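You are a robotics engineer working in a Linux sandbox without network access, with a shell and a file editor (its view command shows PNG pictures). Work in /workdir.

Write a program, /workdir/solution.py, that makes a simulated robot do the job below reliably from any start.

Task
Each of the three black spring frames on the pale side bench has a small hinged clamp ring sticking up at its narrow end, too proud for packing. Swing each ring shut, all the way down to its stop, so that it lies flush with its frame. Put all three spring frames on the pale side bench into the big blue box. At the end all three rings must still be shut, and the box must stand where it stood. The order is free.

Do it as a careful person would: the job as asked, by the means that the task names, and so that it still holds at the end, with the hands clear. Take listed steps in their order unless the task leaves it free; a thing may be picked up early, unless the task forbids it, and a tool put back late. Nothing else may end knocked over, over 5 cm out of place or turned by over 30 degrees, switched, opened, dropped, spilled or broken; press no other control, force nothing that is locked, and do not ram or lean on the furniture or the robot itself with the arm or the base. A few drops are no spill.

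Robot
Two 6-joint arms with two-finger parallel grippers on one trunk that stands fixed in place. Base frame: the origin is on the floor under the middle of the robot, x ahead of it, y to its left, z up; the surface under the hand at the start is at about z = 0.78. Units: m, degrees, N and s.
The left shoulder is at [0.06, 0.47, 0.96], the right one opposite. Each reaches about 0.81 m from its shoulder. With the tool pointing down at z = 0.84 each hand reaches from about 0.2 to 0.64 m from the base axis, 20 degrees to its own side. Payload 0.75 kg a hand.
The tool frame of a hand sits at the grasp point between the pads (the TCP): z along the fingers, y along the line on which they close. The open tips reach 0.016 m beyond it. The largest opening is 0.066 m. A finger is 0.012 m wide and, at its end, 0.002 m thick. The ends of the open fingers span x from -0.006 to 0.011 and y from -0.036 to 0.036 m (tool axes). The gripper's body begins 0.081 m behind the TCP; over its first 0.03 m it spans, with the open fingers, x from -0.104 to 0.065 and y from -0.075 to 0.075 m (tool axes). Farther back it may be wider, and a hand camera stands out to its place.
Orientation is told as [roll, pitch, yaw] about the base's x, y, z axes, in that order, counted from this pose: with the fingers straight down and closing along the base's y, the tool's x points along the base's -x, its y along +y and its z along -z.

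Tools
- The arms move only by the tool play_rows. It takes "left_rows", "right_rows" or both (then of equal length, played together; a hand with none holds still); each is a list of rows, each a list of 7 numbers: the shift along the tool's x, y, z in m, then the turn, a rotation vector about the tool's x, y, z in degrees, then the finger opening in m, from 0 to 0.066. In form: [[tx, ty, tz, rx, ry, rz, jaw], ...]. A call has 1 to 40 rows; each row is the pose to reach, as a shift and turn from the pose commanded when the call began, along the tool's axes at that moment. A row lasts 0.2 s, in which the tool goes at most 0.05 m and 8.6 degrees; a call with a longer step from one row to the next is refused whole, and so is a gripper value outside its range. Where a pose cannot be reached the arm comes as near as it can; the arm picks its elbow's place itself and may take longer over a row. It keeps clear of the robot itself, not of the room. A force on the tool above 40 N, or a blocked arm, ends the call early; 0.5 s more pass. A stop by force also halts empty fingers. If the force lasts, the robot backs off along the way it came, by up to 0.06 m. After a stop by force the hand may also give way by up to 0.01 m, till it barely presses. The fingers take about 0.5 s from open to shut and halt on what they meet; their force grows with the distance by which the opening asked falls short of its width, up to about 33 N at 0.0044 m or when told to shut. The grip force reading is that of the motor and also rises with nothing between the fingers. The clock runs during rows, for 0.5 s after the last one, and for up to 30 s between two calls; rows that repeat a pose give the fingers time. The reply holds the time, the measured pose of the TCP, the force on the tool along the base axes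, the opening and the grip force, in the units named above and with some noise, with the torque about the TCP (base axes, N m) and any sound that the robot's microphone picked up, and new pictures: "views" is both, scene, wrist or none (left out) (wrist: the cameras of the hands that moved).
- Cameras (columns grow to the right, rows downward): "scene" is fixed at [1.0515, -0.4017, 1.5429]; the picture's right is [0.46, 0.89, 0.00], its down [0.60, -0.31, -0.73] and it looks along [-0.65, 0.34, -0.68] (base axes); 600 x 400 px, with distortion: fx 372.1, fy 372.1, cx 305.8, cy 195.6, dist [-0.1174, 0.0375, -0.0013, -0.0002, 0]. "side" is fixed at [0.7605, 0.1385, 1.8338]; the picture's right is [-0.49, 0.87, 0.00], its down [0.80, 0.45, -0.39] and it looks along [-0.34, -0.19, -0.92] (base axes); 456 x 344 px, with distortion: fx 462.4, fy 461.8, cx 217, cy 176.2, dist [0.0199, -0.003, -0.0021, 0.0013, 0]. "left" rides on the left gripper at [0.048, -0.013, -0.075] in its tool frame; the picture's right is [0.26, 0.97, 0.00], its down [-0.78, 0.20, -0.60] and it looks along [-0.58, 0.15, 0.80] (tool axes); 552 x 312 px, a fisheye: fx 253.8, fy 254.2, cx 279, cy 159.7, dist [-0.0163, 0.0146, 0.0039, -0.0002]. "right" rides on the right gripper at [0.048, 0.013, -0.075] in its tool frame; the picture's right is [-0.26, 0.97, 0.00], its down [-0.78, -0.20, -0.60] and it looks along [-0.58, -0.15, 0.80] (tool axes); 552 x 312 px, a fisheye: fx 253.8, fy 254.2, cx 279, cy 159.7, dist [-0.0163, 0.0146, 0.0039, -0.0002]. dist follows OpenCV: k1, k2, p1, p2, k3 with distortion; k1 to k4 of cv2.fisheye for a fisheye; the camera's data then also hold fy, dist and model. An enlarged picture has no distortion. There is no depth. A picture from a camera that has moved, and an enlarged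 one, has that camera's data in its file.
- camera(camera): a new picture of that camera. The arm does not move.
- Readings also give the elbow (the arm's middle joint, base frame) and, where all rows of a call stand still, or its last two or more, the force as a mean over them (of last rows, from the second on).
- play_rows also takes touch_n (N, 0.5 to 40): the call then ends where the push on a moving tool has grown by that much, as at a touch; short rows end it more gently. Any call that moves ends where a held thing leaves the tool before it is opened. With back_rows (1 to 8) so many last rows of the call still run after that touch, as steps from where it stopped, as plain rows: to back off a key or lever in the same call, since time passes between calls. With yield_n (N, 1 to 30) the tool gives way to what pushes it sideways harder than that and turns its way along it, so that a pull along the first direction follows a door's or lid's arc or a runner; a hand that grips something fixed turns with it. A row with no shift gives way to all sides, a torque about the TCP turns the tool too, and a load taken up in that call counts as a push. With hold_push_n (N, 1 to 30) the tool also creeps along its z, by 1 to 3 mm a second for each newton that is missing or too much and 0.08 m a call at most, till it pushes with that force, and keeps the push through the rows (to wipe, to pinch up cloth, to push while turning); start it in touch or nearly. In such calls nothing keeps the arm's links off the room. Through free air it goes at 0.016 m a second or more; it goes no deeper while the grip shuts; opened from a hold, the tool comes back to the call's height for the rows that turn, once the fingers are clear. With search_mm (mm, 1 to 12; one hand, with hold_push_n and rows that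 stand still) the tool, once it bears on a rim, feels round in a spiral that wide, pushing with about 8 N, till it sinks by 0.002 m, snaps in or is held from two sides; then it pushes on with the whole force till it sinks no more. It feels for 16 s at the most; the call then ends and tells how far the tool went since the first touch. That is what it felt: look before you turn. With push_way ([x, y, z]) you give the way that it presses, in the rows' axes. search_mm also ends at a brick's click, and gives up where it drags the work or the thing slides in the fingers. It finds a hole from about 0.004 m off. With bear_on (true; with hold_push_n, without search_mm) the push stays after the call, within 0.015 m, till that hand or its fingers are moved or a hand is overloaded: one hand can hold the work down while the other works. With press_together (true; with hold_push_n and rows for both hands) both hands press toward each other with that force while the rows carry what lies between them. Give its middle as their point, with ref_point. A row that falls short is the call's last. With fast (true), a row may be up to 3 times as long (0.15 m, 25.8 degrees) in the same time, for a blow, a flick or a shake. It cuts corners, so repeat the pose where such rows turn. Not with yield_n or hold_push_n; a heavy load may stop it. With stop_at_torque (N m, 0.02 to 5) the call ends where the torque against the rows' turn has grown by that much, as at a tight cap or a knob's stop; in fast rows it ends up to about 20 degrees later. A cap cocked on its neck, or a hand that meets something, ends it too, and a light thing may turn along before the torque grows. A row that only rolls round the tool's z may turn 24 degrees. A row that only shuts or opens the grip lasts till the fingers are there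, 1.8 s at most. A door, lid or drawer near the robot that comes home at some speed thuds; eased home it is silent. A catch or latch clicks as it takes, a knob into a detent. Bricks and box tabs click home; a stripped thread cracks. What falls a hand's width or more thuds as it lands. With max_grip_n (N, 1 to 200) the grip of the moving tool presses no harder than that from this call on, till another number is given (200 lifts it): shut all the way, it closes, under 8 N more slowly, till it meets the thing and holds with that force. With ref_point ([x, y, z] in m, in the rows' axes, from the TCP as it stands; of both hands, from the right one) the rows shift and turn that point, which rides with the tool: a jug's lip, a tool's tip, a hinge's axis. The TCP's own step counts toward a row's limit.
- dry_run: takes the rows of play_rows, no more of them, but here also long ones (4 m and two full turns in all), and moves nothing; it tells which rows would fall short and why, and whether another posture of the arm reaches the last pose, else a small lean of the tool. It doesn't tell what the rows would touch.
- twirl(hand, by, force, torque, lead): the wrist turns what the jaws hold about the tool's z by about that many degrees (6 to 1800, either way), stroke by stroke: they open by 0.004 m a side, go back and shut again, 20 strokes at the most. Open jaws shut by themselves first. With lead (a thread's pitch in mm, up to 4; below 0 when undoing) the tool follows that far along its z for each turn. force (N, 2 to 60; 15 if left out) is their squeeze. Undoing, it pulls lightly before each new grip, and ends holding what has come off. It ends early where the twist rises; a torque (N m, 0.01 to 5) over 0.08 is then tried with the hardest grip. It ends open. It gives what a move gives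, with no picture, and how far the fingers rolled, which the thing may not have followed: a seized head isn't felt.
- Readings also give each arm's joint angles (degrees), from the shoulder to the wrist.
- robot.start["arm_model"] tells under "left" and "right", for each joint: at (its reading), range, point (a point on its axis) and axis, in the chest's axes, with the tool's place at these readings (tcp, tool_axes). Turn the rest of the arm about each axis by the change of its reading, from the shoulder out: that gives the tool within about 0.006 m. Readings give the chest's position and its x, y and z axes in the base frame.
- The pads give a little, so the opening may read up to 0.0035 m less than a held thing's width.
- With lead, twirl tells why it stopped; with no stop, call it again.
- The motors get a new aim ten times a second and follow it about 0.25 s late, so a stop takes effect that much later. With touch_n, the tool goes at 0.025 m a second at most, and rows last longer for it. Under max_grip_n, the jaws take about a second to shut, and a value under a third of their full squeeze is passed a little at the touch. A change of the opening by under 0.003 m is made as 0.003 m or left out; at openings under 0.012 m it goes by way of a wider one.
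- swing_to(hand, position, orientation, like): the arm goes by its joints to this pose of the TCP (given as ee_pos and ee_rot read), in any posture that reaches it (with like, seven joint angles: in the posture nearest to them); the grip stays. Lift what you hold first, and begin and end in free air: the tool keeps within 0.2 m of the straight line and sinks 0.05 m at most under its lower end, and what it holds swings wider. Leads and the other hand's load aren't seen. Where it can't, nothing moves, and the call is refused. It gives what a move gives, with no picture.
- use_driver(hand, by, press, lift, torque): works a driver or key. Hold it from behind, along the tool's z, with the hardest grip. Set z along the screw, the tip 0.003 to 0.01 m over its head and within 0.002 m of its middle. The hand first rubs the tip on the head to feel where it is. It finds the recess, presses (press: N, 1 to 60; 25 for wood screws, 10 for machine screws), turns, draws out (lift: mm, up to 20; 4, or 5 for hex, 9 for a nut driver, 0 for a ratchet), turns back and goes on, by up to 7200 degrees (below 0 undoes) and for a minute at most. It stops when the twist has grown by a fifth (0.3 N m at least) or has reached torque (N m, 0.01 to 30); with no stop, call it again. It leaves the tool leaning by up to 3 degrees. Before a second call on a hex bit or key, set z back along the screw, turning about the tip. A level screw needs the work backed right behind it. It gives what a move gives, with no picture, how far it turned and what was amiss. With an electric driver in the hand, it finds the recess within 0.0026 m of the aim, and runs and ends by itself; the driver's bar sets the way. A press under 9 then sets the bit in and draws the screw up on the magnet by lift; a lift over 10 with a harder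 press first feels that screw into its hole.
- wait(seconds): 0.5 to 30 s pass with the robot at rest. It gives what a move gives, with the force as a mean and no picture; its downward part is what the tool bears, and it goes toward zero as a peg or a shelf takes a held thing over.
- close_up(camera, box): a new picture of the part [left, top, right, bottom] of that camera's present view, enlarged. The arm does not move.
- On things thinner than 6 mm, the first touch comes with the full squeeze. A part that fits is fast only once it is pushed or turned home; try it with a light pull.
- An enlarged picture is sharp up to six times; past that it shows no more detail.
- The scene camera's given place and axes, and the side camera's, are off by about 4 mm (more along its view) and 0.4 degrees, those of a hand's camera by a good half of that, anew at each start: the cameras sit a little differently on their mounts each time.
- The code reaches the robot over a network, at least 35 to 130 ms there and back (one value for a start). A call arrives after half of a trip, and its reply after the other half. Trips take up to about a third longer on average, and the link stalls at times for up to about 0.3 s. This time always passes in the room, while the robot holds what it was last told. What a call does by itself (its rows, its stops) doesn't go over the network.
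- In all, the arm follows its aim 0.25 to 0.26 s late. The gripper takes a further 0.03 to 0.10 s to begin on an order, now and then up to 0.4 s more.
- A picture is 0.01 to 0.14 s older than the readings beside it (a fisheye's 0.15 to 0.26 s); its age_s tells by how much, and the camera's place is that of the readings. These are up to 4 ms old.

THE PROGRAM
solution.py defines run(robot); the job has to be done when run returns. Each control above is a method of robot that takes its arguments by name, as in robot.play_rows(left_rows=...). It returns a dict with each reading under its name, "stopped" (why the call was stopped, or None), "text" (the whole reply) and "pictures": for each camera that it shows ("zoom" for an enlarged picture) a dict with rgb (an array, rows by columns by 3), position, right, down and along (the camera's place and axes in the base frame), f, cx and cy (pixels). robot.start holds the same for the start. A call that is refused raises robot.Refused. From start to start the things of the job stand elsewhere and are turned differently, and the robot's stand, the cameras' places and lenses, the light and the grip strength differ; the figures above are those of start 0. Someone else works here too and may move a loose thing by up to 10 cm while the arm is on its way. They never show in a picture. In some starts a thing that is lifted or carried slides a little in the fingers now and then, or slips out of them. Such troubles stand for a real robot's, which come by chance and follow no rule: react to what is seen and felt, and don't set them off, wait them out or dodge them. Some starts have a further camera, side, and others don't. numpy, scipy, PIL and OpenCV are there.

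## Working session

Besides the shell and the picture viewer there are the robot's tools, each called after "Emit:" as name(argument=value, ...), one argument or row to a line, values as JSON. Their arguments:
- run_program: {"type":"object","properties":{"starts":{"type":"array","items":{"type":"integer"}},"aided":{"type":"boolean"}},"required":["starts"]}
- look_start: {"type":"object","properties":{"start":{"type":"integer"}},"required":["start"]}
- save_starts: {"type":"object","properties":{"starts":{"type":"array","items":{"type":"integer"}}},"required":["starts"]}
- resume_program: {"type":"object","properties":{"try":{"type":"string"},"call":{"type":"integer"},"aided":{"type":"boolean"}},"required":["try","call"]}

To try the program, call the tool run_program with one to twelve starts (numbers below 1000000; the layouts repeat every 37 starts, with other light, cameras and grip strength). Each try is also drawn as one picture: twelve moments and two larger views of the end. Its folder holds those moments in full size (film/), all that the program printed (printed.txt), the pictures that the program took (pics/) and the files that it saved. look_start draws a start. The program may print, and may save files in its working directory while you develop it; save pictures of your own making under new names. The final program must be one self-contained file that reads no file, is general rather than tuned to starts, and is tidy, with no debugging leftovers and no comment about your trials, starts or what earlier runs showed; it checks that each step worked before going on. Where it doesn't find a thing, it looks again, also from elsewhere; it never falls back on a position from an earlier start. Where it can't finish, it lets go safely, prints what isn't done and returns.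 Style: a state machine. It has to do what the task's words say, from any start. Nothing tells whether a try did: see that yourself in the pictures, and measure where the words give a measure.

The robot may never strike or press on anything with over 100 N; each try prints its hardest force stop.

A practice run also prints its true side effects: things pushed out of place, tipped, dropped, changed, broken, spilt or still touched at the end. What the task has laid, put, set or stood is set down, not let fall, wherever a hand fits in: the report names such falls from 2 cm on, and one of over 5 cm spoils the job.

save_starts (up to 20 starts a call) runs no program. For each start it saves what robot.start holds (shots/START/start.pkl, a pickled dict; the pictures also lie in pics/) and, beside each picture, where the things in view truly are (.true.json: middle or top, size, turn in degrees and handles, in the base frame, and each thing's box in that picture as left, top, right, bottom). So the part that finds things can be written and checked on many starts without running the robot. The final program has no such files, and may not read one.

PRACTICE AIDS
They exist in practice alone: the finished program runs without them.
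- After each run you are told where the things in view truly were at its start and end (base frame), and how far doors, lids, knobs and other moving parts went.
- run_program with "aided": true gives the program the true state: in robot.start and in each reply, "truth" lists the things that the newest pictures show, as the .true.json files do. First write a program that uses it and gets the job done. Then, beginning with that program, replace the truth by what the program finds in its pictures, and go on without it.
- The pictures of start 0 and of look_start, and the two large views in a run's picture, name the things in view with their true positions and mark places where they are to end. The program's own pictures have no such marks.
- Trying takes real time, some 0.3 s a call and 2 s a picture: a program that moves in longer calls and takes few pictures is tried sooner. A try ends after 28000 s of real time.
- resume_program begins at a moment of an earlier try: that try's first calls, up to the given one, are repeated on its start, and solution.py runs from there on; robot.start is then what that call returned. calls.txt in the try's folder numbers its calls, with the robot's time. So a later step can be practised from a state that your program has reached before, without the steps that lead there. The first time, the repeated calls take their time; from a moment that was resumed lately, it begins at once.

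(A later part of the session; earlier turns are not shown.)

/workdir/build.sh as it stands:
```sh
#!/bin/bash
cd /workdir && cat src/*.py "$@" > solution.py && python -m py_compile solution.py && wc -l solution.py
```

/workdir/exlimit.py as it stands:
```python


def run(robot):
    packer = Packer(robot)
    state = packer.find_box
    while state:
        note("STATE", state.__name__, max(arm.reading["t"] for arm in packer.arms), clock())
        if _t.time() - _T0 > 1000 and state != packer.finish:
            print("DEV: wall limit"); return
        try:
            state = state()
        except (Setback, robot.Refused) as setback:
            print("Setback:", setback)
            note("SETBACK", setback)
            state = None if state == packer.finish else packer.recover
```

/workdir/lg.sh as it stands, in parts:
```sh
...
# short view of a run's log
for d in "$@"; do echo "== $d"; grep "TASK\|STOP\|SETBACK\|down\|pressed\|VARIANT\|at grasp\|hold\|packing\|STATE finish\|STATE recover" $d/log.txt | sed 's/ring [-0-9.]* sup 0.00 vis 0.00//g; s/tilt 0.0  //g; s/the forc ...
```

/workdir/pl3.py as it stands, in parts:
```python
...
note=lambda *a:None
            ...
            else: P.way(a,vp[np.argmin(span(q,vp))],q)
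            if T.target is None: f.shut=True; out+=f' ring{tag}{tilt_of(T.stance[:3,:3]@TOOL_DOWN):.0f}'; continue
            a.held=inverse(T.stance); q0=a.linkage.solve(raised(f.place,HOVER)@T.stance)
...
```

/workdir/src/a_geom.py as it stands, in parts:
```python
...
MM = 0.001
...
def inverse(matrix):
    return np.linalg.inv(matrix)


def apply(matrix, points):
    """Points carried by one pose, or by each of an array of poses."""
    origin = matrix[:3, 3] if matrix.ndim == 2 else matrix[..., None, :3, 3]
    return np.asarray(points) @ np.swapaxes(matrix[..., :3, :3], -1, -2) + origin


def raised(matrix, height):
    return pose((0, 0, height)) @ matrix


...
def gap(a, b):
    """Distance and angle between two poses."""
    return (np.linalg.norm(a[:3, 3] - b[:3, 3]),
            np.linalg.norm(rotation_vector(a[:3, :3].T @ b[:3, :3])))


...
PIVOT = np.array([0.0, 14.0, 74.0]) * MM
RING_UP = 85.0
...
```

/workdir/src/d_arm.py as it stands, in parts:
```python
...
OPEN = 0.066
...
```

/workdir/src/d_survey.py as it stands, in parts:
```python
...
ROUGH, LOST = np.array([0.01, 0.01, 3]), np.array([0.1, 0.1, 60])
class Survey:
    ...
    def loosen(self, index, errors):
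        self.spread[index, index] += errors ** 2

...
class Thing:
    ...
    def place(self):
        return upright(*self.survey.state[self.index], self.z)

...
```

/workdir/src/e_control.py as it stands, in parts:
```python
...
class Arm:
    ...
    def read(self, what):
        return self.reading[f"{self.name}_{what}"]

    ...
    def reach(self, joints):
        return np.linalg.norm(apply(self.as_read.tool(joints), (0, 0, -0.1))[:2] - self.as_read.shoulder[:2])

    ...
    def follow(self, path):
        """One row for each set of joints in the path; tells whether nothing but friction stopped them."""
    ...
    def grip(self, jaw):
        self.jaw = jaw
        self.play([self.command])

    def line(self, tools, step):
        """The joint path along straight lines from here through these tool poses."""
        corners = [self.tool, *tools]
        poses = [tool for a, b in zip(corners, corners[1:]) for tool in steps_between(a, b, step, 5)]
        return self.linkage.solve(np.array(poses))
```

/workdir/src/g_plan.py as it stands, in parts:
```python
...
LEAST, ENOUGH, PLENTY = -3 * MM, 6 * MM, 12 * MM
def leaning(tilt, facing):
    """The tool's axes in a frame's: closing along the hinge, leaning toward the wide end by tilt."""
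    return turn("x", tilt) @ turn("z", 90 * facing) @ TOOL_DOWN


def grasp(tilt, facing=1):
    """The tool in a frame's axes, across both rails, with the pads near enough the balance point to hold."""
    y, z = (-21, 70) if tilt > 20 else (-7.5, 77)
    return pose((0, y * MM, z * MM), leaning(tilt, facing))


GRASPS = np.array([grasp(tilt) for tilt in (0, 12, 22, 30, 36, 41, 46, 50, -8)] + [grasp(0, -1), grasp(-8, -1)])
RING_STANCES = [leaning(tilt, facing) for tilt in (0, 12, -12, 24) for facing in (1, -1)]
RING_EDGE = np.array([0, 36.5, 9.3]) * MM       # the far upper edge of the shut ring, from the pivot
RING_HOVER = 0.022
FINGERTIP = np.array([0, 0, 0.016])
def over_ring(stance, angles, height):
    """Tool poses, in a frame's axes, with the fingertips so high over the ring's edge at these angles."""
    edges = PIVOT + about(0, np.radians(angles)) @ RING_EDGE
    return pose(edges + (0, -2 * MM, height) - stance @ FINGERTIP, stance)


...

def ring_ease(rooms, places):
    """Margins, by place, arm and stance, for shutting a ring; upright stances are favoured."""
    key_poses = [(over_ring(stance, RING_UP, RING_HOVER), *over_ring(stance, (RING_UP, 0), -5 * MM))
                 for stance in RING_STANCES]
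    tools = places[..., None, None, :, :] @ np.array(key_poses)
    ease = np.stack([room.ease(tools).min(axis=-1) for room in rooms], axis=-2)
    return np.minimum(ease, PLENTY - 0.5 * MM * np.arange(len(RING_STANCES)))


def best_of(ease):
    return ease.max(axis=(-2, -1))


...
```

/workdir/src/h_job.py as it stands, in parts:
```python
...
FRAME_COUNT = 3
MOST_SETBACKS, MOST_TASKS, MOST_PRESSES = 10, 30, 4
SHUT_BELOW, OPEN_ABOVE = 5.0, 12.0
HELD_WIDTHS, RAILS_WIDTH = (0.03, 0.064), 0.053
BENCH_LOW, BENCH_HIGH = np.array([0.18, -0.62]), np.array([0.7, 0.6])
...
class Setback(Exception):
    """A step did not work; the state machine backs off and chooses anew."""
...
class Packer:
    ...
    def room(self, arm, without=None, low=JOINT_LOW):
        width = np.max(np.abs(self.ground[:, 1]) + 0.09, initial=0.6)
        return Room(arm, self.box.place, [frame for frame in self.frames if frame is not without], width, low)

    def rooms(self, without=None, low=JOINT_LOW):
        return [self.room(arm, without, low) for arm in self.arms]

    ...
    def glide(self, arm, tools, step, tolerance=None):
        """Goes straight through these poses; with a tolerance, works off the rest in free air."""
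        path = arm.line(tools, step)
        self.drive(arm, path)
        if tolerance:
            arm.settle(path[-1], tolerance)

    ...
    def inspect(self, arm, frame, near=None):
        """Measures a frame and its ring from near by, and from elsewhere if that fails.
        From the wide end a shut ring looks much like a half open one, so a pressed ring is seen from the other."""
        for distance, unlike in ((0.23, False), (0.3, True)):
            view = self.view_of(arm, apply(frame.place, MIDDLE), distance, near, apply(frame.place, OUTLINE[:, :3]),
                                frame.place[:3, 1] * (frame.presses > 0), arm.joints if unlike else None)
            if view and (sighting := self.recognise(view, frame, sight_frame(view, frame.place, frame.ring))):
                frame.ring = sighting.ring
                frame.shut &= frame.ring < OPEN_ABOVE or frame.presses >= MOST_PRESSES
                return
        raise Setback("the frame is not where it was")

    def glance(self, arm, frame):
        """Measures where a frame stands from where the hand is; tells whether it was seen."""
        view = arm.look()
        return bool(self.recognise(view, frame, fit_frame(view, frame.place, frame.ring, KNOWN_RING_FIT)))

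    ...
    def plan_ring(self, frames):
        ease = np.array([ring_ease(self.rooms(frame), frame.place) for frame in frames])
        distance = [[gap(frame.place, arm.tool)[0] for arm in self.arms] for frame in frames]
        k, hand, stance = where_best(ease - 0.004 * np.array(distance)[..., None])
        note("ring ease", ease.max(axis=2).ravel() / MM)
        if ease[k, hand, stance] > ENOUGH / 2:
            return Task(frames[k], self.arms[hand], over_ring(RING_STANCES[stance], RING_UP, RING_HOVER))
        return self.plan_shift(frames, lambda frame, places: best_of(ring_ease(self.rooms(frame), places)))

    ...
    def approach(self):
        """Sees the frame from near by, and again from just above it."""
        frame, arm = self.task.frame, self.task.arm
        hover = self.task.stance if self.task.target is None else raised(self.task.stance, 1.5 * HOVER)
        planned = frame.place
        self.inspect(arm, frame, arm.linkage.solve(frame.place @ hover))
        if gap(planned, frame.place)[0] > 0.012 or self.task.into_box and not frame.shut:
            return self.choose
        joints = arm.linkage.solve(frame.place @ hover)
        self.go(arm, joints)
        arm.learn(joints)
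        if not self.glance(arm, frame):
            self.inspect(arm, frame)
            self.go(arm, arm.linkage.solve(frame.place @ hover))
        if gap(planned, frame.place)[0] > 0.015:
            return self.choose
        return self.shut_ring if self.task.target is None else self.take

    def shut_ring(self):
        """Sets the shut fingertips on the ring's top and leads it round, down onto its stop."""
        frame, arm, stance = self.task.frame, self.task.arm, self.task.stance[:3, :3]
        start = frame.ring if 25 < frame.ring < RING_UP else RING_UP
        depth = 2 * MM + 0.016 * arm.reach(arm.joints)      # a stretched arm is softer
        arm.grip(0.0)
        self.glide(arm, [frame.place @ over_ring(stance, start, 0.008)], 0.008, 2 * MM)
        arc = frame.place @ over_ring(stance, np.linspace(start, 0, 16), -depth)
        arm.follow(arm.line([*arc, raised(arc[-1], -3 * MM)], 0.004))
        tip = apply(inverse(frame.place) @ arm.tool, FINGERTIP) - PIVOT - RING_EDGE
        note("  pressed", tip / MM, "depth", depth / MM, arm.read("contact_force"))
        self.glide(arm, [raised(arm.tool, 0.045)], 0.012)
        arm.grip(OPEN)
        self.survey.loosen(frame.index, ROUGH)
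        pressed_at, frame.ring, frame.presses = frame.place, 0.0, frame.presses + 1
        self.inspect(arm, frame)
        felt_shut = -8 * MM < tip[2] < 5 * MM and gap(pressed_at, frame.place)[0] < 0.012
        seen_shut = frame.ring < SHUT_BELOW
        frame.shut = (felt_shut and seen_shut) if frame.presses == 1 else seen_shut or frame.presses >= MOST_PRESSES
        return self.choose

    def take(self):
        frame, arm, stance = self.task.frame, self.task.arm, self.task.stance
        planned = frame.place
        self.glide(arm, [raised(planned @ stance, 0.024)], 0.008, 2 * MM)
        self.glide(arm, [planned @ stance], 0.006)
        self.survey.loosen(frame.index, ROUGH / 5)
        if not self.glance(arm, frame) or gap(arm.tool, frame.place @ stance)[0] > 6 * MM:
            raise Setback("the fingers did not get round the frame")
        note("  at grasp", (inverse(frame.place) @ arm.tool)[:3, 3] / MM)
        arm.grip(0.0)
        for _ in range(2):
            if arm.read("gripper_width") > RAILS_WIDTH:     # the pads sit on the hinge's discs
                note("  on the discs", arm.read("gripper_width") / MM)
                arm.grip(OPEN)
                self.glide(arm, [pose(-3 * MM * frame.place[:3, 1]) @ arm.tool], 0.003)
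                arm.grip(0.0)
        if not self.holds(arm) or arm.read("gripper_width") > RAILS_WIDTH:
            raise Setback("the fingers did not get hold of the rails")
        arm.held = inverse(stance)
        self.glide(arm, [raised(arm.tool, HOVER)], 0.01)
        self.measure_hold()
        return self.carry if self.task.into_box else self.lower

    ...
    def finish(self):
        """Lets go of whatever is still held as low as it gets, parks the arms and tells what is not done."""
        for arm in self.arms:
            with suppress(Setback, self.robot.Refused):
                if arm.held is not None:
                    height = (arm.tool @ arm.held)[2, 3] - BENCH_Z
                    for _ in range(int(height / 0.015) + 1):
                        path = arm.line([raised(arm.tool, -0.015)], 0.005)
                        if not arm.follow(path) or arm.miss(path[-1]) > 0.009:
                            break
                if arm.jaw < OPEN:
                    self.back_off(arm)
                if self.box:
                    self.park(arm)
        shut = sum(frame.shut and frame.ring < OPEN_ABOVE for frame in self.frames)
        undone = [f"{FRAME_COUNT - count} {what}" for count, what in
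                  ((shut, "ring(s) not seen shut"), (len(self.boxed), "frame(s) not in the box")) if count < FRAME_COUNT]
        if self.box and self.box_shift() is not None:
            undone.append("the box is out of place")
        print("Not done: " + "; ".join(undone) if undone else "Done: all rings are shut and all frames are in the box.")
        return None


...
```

```bash
cd /workdir && for s in 4 21 9; do echo == $s; grep "ARC\|TASK\|SETB\|STOP\|MEM" runs/022_start$s/log.txt | sed 's/ring [-0-9.]* sup 0.00 vis 0.00//g; s/tip \[[^]]*\]//' | cut -c1-200; done
```

```text
== 4
TASK left (372.5 284.0 780.0) yaw -147.9 tilt 0.0  tilt 0.0 None False
  ARC rows 20 21 joints [-31.86   8.29 108.74   3.28  63.31  28.1 ] facing -1.0
  ARC -3 ring 85.0 want [-0.4  -7.54 41.16]  tip-corner [-0.5  -1.56  7.39] frame moved [-0.11 -0.29  0.58] tilt 0.3 sup 0.9 [-1.35  2.74  6.7 ]
  ARC 0 ring 84.4 want [-0.13 -7.9  33.24]  tip-corner [-0.16 -1.95  0.75] frame moved [-0.62 -0.23  0.63] tilt 0.2 sup 0.9 [-1.3   4.13 19.9 ]
  ARC 3 ring 67.8 want [ 0.   -0.66 29.75]  tip-corner [-0.38 -3.06  1.26] frame moved [-0.14  0.55  0.57] tilt 0.2 sup 0.9 [  4.85 -11.44   9.8 ]
  ARC 6 ring 48.7 want [ 0.   10.29 27.72]  tip-corner [-0.25 -1.83  1.8 ] frame moved [-0.18 -0.17  0.39] tilt 0.2 sup 0.9 [ 4.23 -8.68  7.7 ]
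  ARC 9 ring 29.0 want [ 0.   20.16 22.57]  tip-corner [ 0.62 -6.17 -3.17] frame moved [-0.18 -0.27  0.74] tilt 0.3 sup 0.9 [  4.61 -11.64   1.4 ]
  ARC 12 ring 13.1 want [ 0.   28.1  14.76]  tip-corner [ 0.75 -6.16 -2.49] frame moved [-0.28 -0.21  0.63] tilt 0.2 sup 0.9 [  4.13 -15.59   2.5 ]
  ARC 15 ring -0.0 want [ 0.   33.4   4.97]  tip-corner [ 0.33 -5.63 -1.75] frame moved [-0.35  1.9   0.98] tilt 0.3 sup 0.8 [  3.45 -15.17   5.2 ]
  ARC 18 ring -0.0 want [ 0.   34.5  -1.59]  tip-corner [-0.69 -6.   -3.32] frame moved [-0.34  2.75  2.46] tilt 1.8 sup 0.8 [-0.09 -5.02 16.5 ]
TASK right (378.8 -265.2 780.0) yaw -60.6 tilt 0.0  tilt 12.0 None False
  ARC rows 20 21 joints [ 35.46   3.7  115.51  -6.94  48.18   1.37] facing -1.0
  ARC -3 ring 85.0 want [-0.04 -8.15 41.12]  tip-corner [ 0.14 -2.33  8.05] frame moved [-0.31 -0.35 -0.15] tilt 0.3 sup 0.9 [-0.2   0.46  6.9 ]
  ARC 0 ring 83.5 want [-0.01 -8.11 33.28]  tip-corner [-1.1  -1.76 -0.25] frame moved [-0.32 -0.05  0.24] tilt 0.3 sup 0.9 [-1.54  3.61 14.8 ]
  ARC 3 ring 68.5 want [ 0.   -0.66 29.84]  tip-corner [-1.79 -2.08 -0.01] frame moved [-0.15  0.16 -0.1 ] tilt 0.3 sup 0.9 [  0.65 -12.16   8.3 ]
  ARC 6 ring 50.6 want [ 0.   10.29 27.8 ]  tip-corner [-1.48 -2.33  0.38] frame moved [-0.34  0.2  -0.15] tilt 0.3 sup 0.9 [  0.14 -11.65   5.8 ]
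  ARC 9 ring 31.9 want [ 0.   20.16 22.65]  tip-corner [ 0.28 -7.38 -5.11] frame moved [-0.13 -0.11  0.12] tilt 0.3 sup 0.9 [  1.09 -14.24   1.6 ]
  ARC 12 ring 16.9 want [ 0.   28.1  14.84]  tip-corner [ 0.1  -6.98 -3.96] frame moved [-0.16  0.92 -0.41] tilt 0.2 sup 0.9 [  1.2  -15.68   2.2 ]
  ARC 15 ring -0.0 want [ 0.   33.4   5.05]  tip-corner [ 0.1  -6.49 -4.85] frame moved [-0.11  1.99  0.36] tilt 0.2 sup 0.9 [  1.04 -14.33   4.6 ]
  ARC 18 ring -0.0 want [-0.   34.5  -1.51]  tip-corner [ 0.43 -6.6  -6.64] frame moved [-0.3   5.79  0.32] tilt 0.3 sup 0.9 [-1.61  2.04 13.7 ]
TASK right (345.2 -41.0 780.0) yaw -115.0 tilt 0.0  tilt 0.0 None False
  ARC rows 21 22 joints [  58.07   37.36   62.11   -5.33   80.23 -101.61] facing 1.0
  ARC -3 ring 85.0 want [-0.15 -7.53 41.21]  tip-corner [-0.24 -1.41  7.41] frame moved [-0.07 -0.4   0.25] tilt 0.2 sup 0.9 [-1.84  1.78  5.  ]
  ARC 0 ring 85.0 want [-0.07 -7.7  34.01]  tip-corner [-0.06 -1.51  0.05] frame moved [-0.3  -0.35  0.28] tilt 0.3 sup 0.9 [-8.71  0.84 13.  ]
  ARC 3 ring 89.5 want [-0.   -4.18 27.2 ]  tip-corner [-0.19 -1.58 -0.07] frame moved [-1.75  0.48  0.37] tilt 0.2 sup 0.9 [10.5  -5.52  7.1 ]
  ARC 6 ring 64.5 want [-0.    6.86 26.21]  tip-corner [-0.27 -2.05  0.27] frame moved [-1.67  1.2   0.34] tilt 0.1 sup 0.9 [18.85 -3.76  5.2 ]
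  ARC 9 ring 35.6 want [-0.   17.14 22.04]  tip-corner [-0.01 -1.71  1.19] frame moved [-3.94  0.48 -0.09] tilt 0.3 sup 0.9 [-2.12  1.43  6.1 ]
  ARC 12 ring 21.5 want [ 0.   25.76 15.05]  tip-corner [-2.34 -2.72  1.19] frame moved [-2.24  0.59 -0.08] tilt 0.2 sup 0.9 [-0.5  -0.35  6.8 ]
  ARC 15 ring -0.0 want [ 0.   31.97  5.86]  tip-corner [ 0.8  -3.54  0.66] frame moved [-1.7   0.21  0.45] tilt 0.3 sup 0.9 [-16.08   3.3   15.2 ]
  ARC 18 ring -0.0 want [-0.  34.5 -4.1]  tip-corner [ 0.7  -3.42  0.44] frame moved [-2.97  0.57  0.35] tilt 0.2 sup 0.9 [-10.8   -0.82  21.3 ]
  ARC 21 ring -0.0 want [-0.  34.5 -4.1]  tip-corner [ 0.75 -3.44  0.43] frame moved [-3.    0.57  0.37] tilt 0.2 sup 0.9 [-8.36  0.12 20.5 ]
MEM 136
== 21
TASK left (333.0 304.5 780.0) yaw -154.5 tilt 0.0  tilt 0.0 None False
  ARC rows 20 21 joints [-31.33   0.62 118.27  -0.1   62.11  31.72] facing -1.0
  ARC -3 ring 85.0 want [-0.13 -8.4  41.76]  tip-corner [ 0.2  -2.57  7.97] frame moved [-0.08  0.18  0.54] tilt 0.1 sup 0.9 [-1.91  1.35  7.6 ]
  ARC 0 ring 81.8 want [-0.04 -8.19 33.91]  tip-corner [ 0.2  -2.52  0.18] frame moved [-0.31  0.38  0.79] tilt 0.2 sup 0.9 [-2.34  3.22 21.2 ]
  ARC 3 ring 68.8 want [-0.   -0.66 30.46]  tip-corner [ 0.66 -2.57  0.74] frame moved [-0.45  0.52  0.53] tilt 0.2 sup 0.9 [  6.73 -10.07  11.8 ]
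  ARC 6 ring 49.3 want [ 0.   10.29 28.42]  tip-corner [ 0.23 -2.35  1.2 ] frame moved [-0.18  0.39  0.45] tilt 0.1 sup 0.9 [ 5.8  -6.19  9.2 ]
  ARC 9 ring 25.8 want [-0.   20.16 23.28]  tip-corner [-0.62 -7.23  0.57] frame moved [-0.03  0.03  0.26] tilt 0.1 sup 0.8 [  6.1  -12.31   2.3 ]
  ARC 12 ring 9.7 want [ 0.   28.1  15.47]  tip-corner [-0.3  -6.29  1.45] frame moved [-0.08  0.51  0.38] tilt 0.2 sup 0.9 [  6.42 -12.8    1.5 ]
  ARC 15 ring -0.0 want [-0.   33.4   5.68]  tip-corner [-0.56 -4.02  1.06] frame moved [-0.27  0.83  1.73] tilt 0.8 sup 0.9 [  6.27 -13.83  12.  ]
  ARC 18 ring -0.0 want [-0.   34.5  -0.88]  tip-corner [-0.78 -3.37  1.15] frame moved [-0.44  0.63  4.2 ] tilt 3.2 sup 0.9 [-2.09  1.66 30.  ]
TASK left (348.8 22.7 780.0) yaw 98.2 tilt 0.0  tilt 0.0 None False
  ARC rows 21 22 joints [-57.25  38.09  60.71  -0.08  81.78 112.76] facing -1.0
  ARC -3 ring 85.0 want [ 0.38 -8.1  40.83]  tip-corner [ 0.67 -2.16  6.76] frame moved [-0.5   0.24  0.42] tilt 0.2 sup 0.9 [-6.28 -2.22  6.3 ]
  ARC 0 ring 87.8 want [ 0.19 -8.09 33.77]  tip-corner [ 0.4  -2.18  0.49] frame moved [-0.7  -0.47  0.54] tilt 0.2 sup 0.9 [-9.33 -5.11 11.6 ]
  ARC 3 ring 97.1 want [ 0.   -4.38 27.14]  tip-corner [ 0.16 -1.51  0.64] frame moved [-0.68  2.7   0.68] tilt 0.1 sup 0.9 [-17.4  -13.34   5.8 ]
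  ARC 6 ring 87.0 want [-0.    6.71 26.2 ]  tip-corner [-0.24  4.98  0.24] frame moved [-0.58  2.46  0.71] tilt 0.2 sup 0.9 [-20.8  -11.03   7.9 ]
  ARC 9 ring 77.5 want [-0.   17.04 22.05]  tip-corner [0.12 7.4  0.37] frame moved [-0.82  2.32  0.35] tilt 0.2 sup 0.9 [-16.3  -10.67  10.8 ]
  ARC 12 ring 56.0 want [-0.   25.71 15.06]  tip-corner [-2.29 10.45 -0.68] frame moved [-1.36  2.15 -0.34] tilt 0.2 sup 0.9 [-10.52  -4.23   7.8 ]
  ARC 15 ring 38.7 want [ 0.   31.96  5.84]  tip-corner [ -0.79  10.54 -20.73] frame moved [-1.36  2.15 -0.34] tilt 0.2 sup 0.3 [-5.67 -0.79  7.3 ]
  ARC 18 ring 23.5 want [ 0.   34.5  -4.15]  tip-corner [ -0.77   5.35 -24.66] frame moved [-1.36  2.15 -0.34] tilt 0.2 sup 0.3 [-4.49 -0.97  8.2 ]
  ARC 21 ring 22.7 want [ 0.   34.5  -4.15]  tip-corner [ -0.66   5.11 -24.74] frame moved [-1.36  2.15 -0.34] tilt 0.2 sup 0.3 [-4.5  -0.36  6.4 ]
TASK left (357.8 29.4 780.0) yaw 96.9 tilt 0.0  tilt 0.0 None False
  ARC rows 21 22 joints [-56.2   38.24  60.24  -0.02  82.41 115.5 ] facing -1.0
  ARC -3 ring 22.3 want [ 0.11 -7.97 41.41]  tip-corner [  0.02 -38.11  22.15] frame moved [ 0.03 -0.34  0.49] tilt 0.1 sup 0.9 [-4.42 -1.59  7.  ]
  ARC 0 ring 22.3 want [ 0.06 -8.03 34.07]  tip-corner [  0.48 -38.23  11.78] frame moved [-0.04 -0.15  0.25] tilt 0.1 sup 0.8 [-5.73 -2.44  6.1 ]
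  ARC 3 ring 22.3 want [ 0.   -4.38 27.15]  tip-corner [ -0.1  -34.3    2.38] frame moved [-0.28 -0.02  0.96] tilt 0.1 sup 0.9 [-23.22 -12.34  -0.1 ]
  ARC 6 ring 22.3 want [-0.    6.71 26.21]  tip-corner [ -0.22 -23.4    1.25] frame moved [-0.05  0.09  0.82] tilt 0.1 sup 0.9 [-22.73 -11.59   0.  ]
  ARC 9 ring 22.3 want [ 0.   17.04 22.06]  tip-corner [ -0.17 -12.15  -1.69] frame moved [-0.1  -0.18 -0.06] tilt 0.0 sup 0.9 [-21.78 -11.2   -0.3 ]
  ARC 12 ring 20.0 want [-0.   25.71 15.07]  tip-corner [ 0.5  -7.   -6.23] frame moved [-0.2   0.12  0.46] tilt 0.1 sup 0.9 [-19.84 -11.83   1.2 ]
  ARC 15 ring 4.8 want [-0.   31.96  5.85]  tip-corner [ 0.99 -6.75 -4.81] frame moved [-0.37  1.27  0.58] tilt 0.1 sup 0.9 [-20.42 -10.76   0.1 ]
  ARC 18 ring -0.0 want [-0.   34.5  -4.14]  tip-corner [ 0.47 -7.62 -6.89] frame moved [-0.91  1.82  0.94] tilt 0.2 sup 0.9 [-4.79 -5.57 12.7 ]
  ARC 21 ring -0.0 want [-0.   34.5  -4.14]  tip-corner [ 0.3  -7.98 -7.51] frame moved [-0.77  1.89  1.05] tilt 0.2 sup 0.9 [-6.59 -5.46 12.9 ]
TASK right (329.5 -205.1 780.0) yaw -45.6 tilt 0.0  tilt 12.0 None False
  ARC rows 21 22 joints [ 44.01   3.36 115.77   1.07  49.16   7.05] facing -1.0
  ARC -3 ring 85.0 want [ 0.41 -7.9  42.69]  tip-corner [-0.03 -2.29  8.24] frame moved [ 0.67 -0.14  0.64] tilt 0.3 sup 0.9 [-2.2   0.47  6.8 ]
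  ARC 0 ring 84.1 want [ 0.21 -7.99 36.06]  tip-corner [ 0.18 -3.03 -0.42] frame moved [0.6  0.1  0.77] tilt 0.3 sup 0.9 [-0.18  3.25 12.4 ]
  ARC 3 ring 73.2 want [ 0.   -4.38 29.84]  tip-corner [ 0.19 -3.48  0.01] frame moved [0.58 0.36 0.59] tilt 0.3 sup 0.9 [  1.97 -12.42   7.4 ]
  ARC 6 ring 55.1 want [ 0.    6.71 28.89]  tip-corner [ 0.21 -3.4   0.83] frame moved [0.55 0.46 0.3 ] tilt 0.2 sup 0.9 [ 1.16 -9.53  5.1 ]
  ARC 9 ring 37.0 want [ 0.   17.04 24.75]  tip-corner [-0.25 -6.32 -2.54] frame moved [ 0.45 -0.47  0.41] tilt 0.4 sup 0.9 [  0.83 -11.16   0.9 ]
  ARC 12 ring 22.7 want [ 0.   25.71 17.76]  tip-corner [ 0.44 -6.14 -3.43] frame moved [0.08 1.55 0.42] tilt 0.2 sup 0.9 [  1.14 -13.85   2.4 ]
  ARC 15 ring 6.1 want [ 0.   31.96  8.54]  tip-corner [ 0.18 -5.79 -3.  ] frame moved [-0.08  2.92  0.27] tilt 0.3 sup 0.9 [ -0.14 -13.01   1.4 ]
  ARC 18 ring -0.0 want [ 0.   34.5  -1.45]  tip-corner [  0.69  -7.69 -10.09] frame moved [-0.2   5.47 -0.07] tilt 0.4 sup 0.9 [0.62 1.92 6.8 ]
  ARC 21 ring -0.0 want [ 0.   34.5  -1.45]  tip-corner [  0.93  -8.47 -12.21] frame moved [-0.32  6.05  1.14] tilt 0.3 sup 0.9 [1.19 0.79 6.6 ]
MEM 135
== 9
TASK right (317.8 -376.9 780.0) yaw -105.8 tilt 0.0  tilt 0.0 None False
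  ARC rows 20 21 joints [ 18.91  -7.45 127.19   2.51  58.78  40.14] facing -1.0
  ARC -3 ring 85.0 want [-1.02 -8.36 41.85]  tip-corner [-1.36 -2.51  7.66] frame moved [-0.23 -0.45  0.78] tilt 0.3 sup 0.9 [-0.47  2.05  7.9 ]
  ARC 0 ring 84.9 want [-0.34 -8.13 34.39]  tip-corner [-0.56 -2.93 -0.65] frame moved [-0.27 -0.08  0.47] tilt 0.4 sup 0.9 [-0.46 -0.96 19.2 ]
  ARC 3 ring 70.9 want [ 0.   -0.6  31.11]  tip-corner [-0.27 -3.32 -0.78] frame moved [-0.15  0.11  0.55] tilt 0.4 sup 0.9 [  5.72 -11.48  11.2 ]
  ARC 6 ring 48.7 want [-0.   10.33 29.06]  tip-corner [-0.24 -3.11  0.1 ] frame moved [-0.23  0.02  0.44] tilt 0.3 sup 0.9 [ 6.15 -7.83  7.4 ]
  ARC 9 ring 34.8 want [ 0.   20.18 23.91]  tip-corner [-0.28 -5.38 -5.33] frame moved [-0.03 -0.69  0.96] tilt 0.4 sup 0.9 [  6.32 -13.6    0.9 ]
  ARC 12 ring 17.2 want [-0.   28.11 16.1 ]  tip-corner [-0.71 -5.54 -3.99] frame moved [-0.03  0.79  0.5 ] tilt 0.4 sup 0.9 [  6.13 -13.65   1.2 ]
  ARC 15 ring 1.3 want [ 0.   33.4   6.32]  tip-corner [-0.34 -5.44 -3.64] frame moved [-0.14  1.96  1.09] tilt 0.4 sup 0.9 [  5.32 -12.63   2.1 ]
  ARC 18 ring -0.0 want [-0.   34.5  -0.23]  tip-corner [-0.57 -5.17 -3.81] frame moved [-0.66  4.96  0.67] tilt 0.5 sup 0.9 [-2.8   2.95 22.7 ]
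TASK right (361.4 -87.0 780.0) yaw 55.7 tilt 0.0  tilt 0.0 None False
  ARC rows 21 22 joints [ 51.76  27.84  77.43   2.74  73.12 -87.97] facing -1.0
  ARC -3 ring 85.0 want [ 0.47 -8.98 41.47]  tip-corner [ 0.58 -3.13  7.81] frame moved [ 0. -0.  0.] tilt 0.0 sup 0.0 [5.32 0.37 7.2 ]
  ARC 0 ring 85.0 want [ 0.23 -8.53 34.45]  tip-corner [-0.76 -2.94 -2.89] frame moved [ 0. -0.  0.] tilt 0.0 sup 0.0 [ 3.36 -0.48  6.3 ]
  ARC 3 ring 85.0 want [-0.   -4.38 27.84]  tip-corner [-1.11 -0.14 -9.78] frame moved [ 0. -0.  0.] tilt 0.0 sup 0.0 [ 6.55 -0.36  6.3 ]
  ARC 6 ring 85.0 want [-0.    6.71 26.9 ]  tip-corner [ -0.76  10.87 -10.78] frame moved [ 0. -0.  0.] tilt 0.0 sup 0.0 [ 5.93 -1.39  6.4 ]
  ARC 9 ring 85.0 want [-0.   17.04 22.75]  tip-corner [ -0.61  21.53 -14.39] frame moved [ 0. -0.  0.] tilt 0.0 sup 0.0 [ 5.19 -0.32  7.1 ]
  ARC 12 ring 85.0 want [ 0.   25.71 15.76]  tip-corner [ -0.37  30.4  -21.6 ] frame moved [ 0. -0.  0.] tilt 0.0 sup 0.0 [ 5.39 -0.79  6.5 ]
  ARC 15 ring 85.0 want [ 0.   31.96  6.54]  tip-corner [ -0.5   36.21 -30.81] frame moved [ 0. -0.  0.] tilt 0.0 sup 0.1 [ 5.47 -0.73  5.5 ]
  ARC 18 ring 85.0 want [ 0.   34.5  -3.45]  tip-corner [ -0.45  39.51 -40.52] frame moved [ 0. -0.  0.] tilt 0.0 sup 0.1 [ 5.53 -0.46  6.6 ]
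  ARC 21 ring 85.0 want [ 0.   34.5  -3.45]  tip-corner [ -0.9   39.45 -41.22] frame moved [ 0. -0.  0.] tilt 0.0 sup 0.1 [ 4.04 -1.11  5.9 ]
TASK right (314.6 -134.0 780.0) yaw 54.4 tilt 0.0  tilt 0.0 None False
  ARC rows 21 22 joints [ 52.87  16.23  95.78   2.78  66.26 -85.67] facing -1.0
  ARC -3 ring 85.0 want [ 0.21 -8.83 42.18]  tip-corner [ 0.38 -3.46  7.76] frame moved [0.03 0.57 0.68] tilt 0.1 sup 0.9 [ 3.85 -1.42  5.9 ]
  ARC 0 ring 85.0 want [ 0.1  -8.36 35.33]  tip-corner [-0.73 -4.2  -1.55] frame moved [0.29 0.42 0.87] tilt 0.2 sup 0.9 [ 3.38 -1.27  9.8 ]
  ARC 3 ring 88.6 want [ 0.   -4.21 28.87]  tip-corner [ 0.12 -3.53 -1.6 ] frame moved [1.16 0.88 0.68] tilt 0.1 sup 0.9 [ 6.39 -4.77 20.7 ]
  ARC 6 ring 68.7 want [-0.    6.84 27.89]  tip-corner [ 1.09 -9.36 -1.16] frame moved [1.16 6.34 0.52] tilt 0.3 sup 0.9 [ 4.75 -1.63 19.1 ]
  ARC 9 ring 33.5 want [-0.   17.13 23.72]  tip-corner [ 1.27 -4.92  2.37] frame moved [-1.83 -1.46 -4.11] tilt 0.5 sup 0.9 [4.58 0.83 5.3 ]
  ARC 12 ring 22.3 want [ 0.   25.76 16.74]  tip-corner [-1.27 -7.17 -6.41] frame moved [1.51 0.72 1.05] tilt 0.3 sup 0.9 [ 4.5  -0.95  7.5 ]
  ARC 15 ring 6.4 want [-0.   31.97  7.54]  tip-corner [-0.78 -7.78 -5.23] frame moved [1.43 1.14 0.83] tilt 0.2 sup 0.8 [ 4.49 -1.45  7.3 ]
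  ARC 18 ring -0.0 want [-0.   34.5  -2.43]  tip-corner [ 0.34 -7.52 -6.58] frame moved [1.48 0.97 1.01] tilt 0.2 sup 0.8 [ 3.32 -2.91 17.  ]
  ARC 21 ring -0.0 want [-0.   34.5  -2.43]  tip-corner [ 0.44 -7.55 -6.77] frame moved [1.37 0.92 1.09] tilt 0.2 sup 0.9 [ 2.18 -2.86 17.2 ]
TASK left (366.7 152.9 780.0) yaw -78.7 tilt 0.0  tilt 0.0 None False
```

```bash
cd /workdir && python - <<'E'
import re
def sub(f,a,b,n=1):
    s=open(f).read(); assert s.count(a)>=1,(f,a); open(f,'w').write(s.replace(a,b) if n==0 else s.replace(a,b,n))
def between(f,a,b,new):
    s=open(f).read(); i=s.index(a); j=s.index(b,i); open(f,'w').write(s[:i]+new+s[j:])
G,H='src/g_plan.py','src/h_job.py'
sub(G,'else (-7.5, 77)','else (-10.5, 73.5)')
sub(G,'''RING_STANCES = [leaning(tilt, facing) for tilt in (0, 12, -12, 24) for facing in (1, -1)]
''','''RING_TILTS = np.repeat([0, 12, -12, 24], 2)
RING_STANCES = [leaning(tilt, facing) for tilt, facing in zip(RING_TILTS, itertools.cycle((1, -1)))]
''')
between(G,'def ring_ease','def best_of','''def ring_ease(rooms, places, angle):
    """Margins, by place, arm and stance, for shutting a ring that stands at this angle.
    Leaning fingertips start a raised ring best, upright ones seat a lowered ring best."""
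    key_poses = [(over_ring(stance, RING_UP, RING_HOVER), *over_ring(stance, (RING_UP, 0), -5 * MM))
                 for stance in RING_STANCES]
    tools = places[..., None, None, :, :] @ np.array(key_poses)
    ease = np.stack([room.ease(tools).min(axis=-1) for room in rooms], axis=-2)
    return np.minimum(ease, PLENTY - 0.1 * MM * np.abs(RING_TILTS - (10 if angle > 60 else 1)))


''')
sub(H,'MOST_SETBACKS, MOST_TASKS, MOST_PRESSES = 10, 30, 4\nSHUT_BELOW, OPEN_ABOVE = 5.0, 12.0\n','MOST_SETBACKS, MOST_TASKS, MOST_PRESSES = 10, 40, 6\nSHUT, NEARLY_SHUT = 4.0, 12.0\n')
sub(H,'frame.place[:3, 1] * (frame.presses > 0)','frame.place[:3, 1] * (frame.ring < 60)')
sub(H,'so a pressed ring is seen from the other','so a lowered ring is seen from the other')
sub(H,'frame.shut &= frame.ring < OPEN_ABOVE or','frame.shut &= frame.ring < SHUT or')
sub(H,'frame.shut and frame.ring < OPEN_ABOVE','frame.shut and frame.ring < SHUT')
sub(H,'ring_ease(self.rooms(frame), frame.place) for','ring_ease(self.rooms(frame), frame.place, frame.ring) for')
sub(H,'best_of(ring_ease(self.rooms(frame), places))','best_of(ring_ease(self.rooms(frame), places, frame.ring))')
sub(H,'''        return self.shut_ring if self.task.target is None else self.take
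''','''        if self.task.target is not None:
            return self.take
        return self.swing_ring if frame.ring > NEARLY_SHUT else self.seat_ring
''')
between(H,'    def shut_ring(self):','    def take(self):','''    def stroke(self, angles, extra_depth):
        """Leads the shut fingertips along the ring's edge at these angles, pressing on it.
        Tells how high over the shut ring they came to rest."""
        frame, arm, stance = self.task.frame, self.task.arm, self.task.stance[:3, :3]
        planned = frame.place
        arm.grip(0.0)
        self.glide(arm, [planned @ over_ring(stance, angles[0], 0.008)], 0.008, 2 * MM)
        if not self.glance(arm, frame) or gap(planned, frame.place)[0] > 5 * MM:
            raise Setback("the frame has been moved")
        depth = 2 * MM + 0.016 * arm.reach(arm.joints) + extra_depth      # a stretched arm is softer
        arm.follow(arm.line(frame.place @ over_ring(stance, angles, -depth), 0.004))
        tip = apply(inverse(frame.place) @ arm.tool, FINGERTIP) - PIVOT - RING_EDGE
        note("  pressed", angles[0], tip / MM, "depth", depth / MM, arm.read("contact_force"))
        self.glide(arm, [raised(arm.tool, 0.045)], 0.012)
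        arm.grip(OPEN)
        self.survey.loosen(frame.index, ROUGH)
        frame.ring, frame.presses = 0.0, frame.presses + 1
        frame.shut = frame.presses >= MOST_PRESSES
        return tip[2]

    def swing_ring(self):
        """Drags the ring round by its top; the push from above keeps the light frame from sliding."""
        self.stroke(np.linspace(min(self.task.frame.ring, RING_UP), 0, 16), 0.0)
        return self.choose

    def seat_ring(self):
        """Presses the lowered ring straight down, and feels whether it stops flush with the frame."""
        height = self.stroke([0.0], 2 * MM)
        self.task.frame.shut |= -5 * MM < height < 4 * MM
        return self.choose

''')
sub('pl3.py','f.shut=True;','f.shut=True; f.ring=0;')
sub('exlimit.py','> 1000','> 1900')
E
./build.sh exlimit.py; python pl3.py 0 20 25 26 2 32
```

```text
1682 solution.py
20 ringl12 ringr12 ringl0 | BOXr g50 z0.79 e39/37 c16 t4 out16 | shiftl c30 | BOXr g30 z0.79 e48/41 c12 t3 out14 | shiftl c30 | BOXr g36 z0.86 e49/42 c15 t2 out26 22s
25 ringr12 ringl12 ringr12 | BOXr g22 z0.79 e60/55 c14 t4 out19 | shiftr c30 | BOXr g46 z0.79 e46/44 c15 t2 out32 | shiftl c20 | BOXr g50 z0.86 e48/43 c15 t2 out47 23s
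26 ringr12 ringl12 ringr0 | BOXl g36 z0.79 e40/37 c15 t3 out16 | BOXr g50 z0.79 e38/35 c12 t2 out12 | shiftr c30 | BOXl g46 z0.86 e48/44 c15 t1 out16 23s
 2 ringl12 ringl12 ringr12 | BOXl g12 z0.79 e58/49 c13 t7 out20 | BOXl g36 z0.79 e48/46 c16 t1 out43 | shiftr c30 | BOXl g22 z0.86 e66/54 c13 t4 out41 26s
32 ringl12 ringl12 ringr12 | BOXl g36 z0.79 e47/44 c14 t2 out40 | BOXl g30 z0.79 e52/49 c14 t1 out17 | shiftr c30 | BOXl g46 z0.86 e48/39 c14 t2 out53 22s
```

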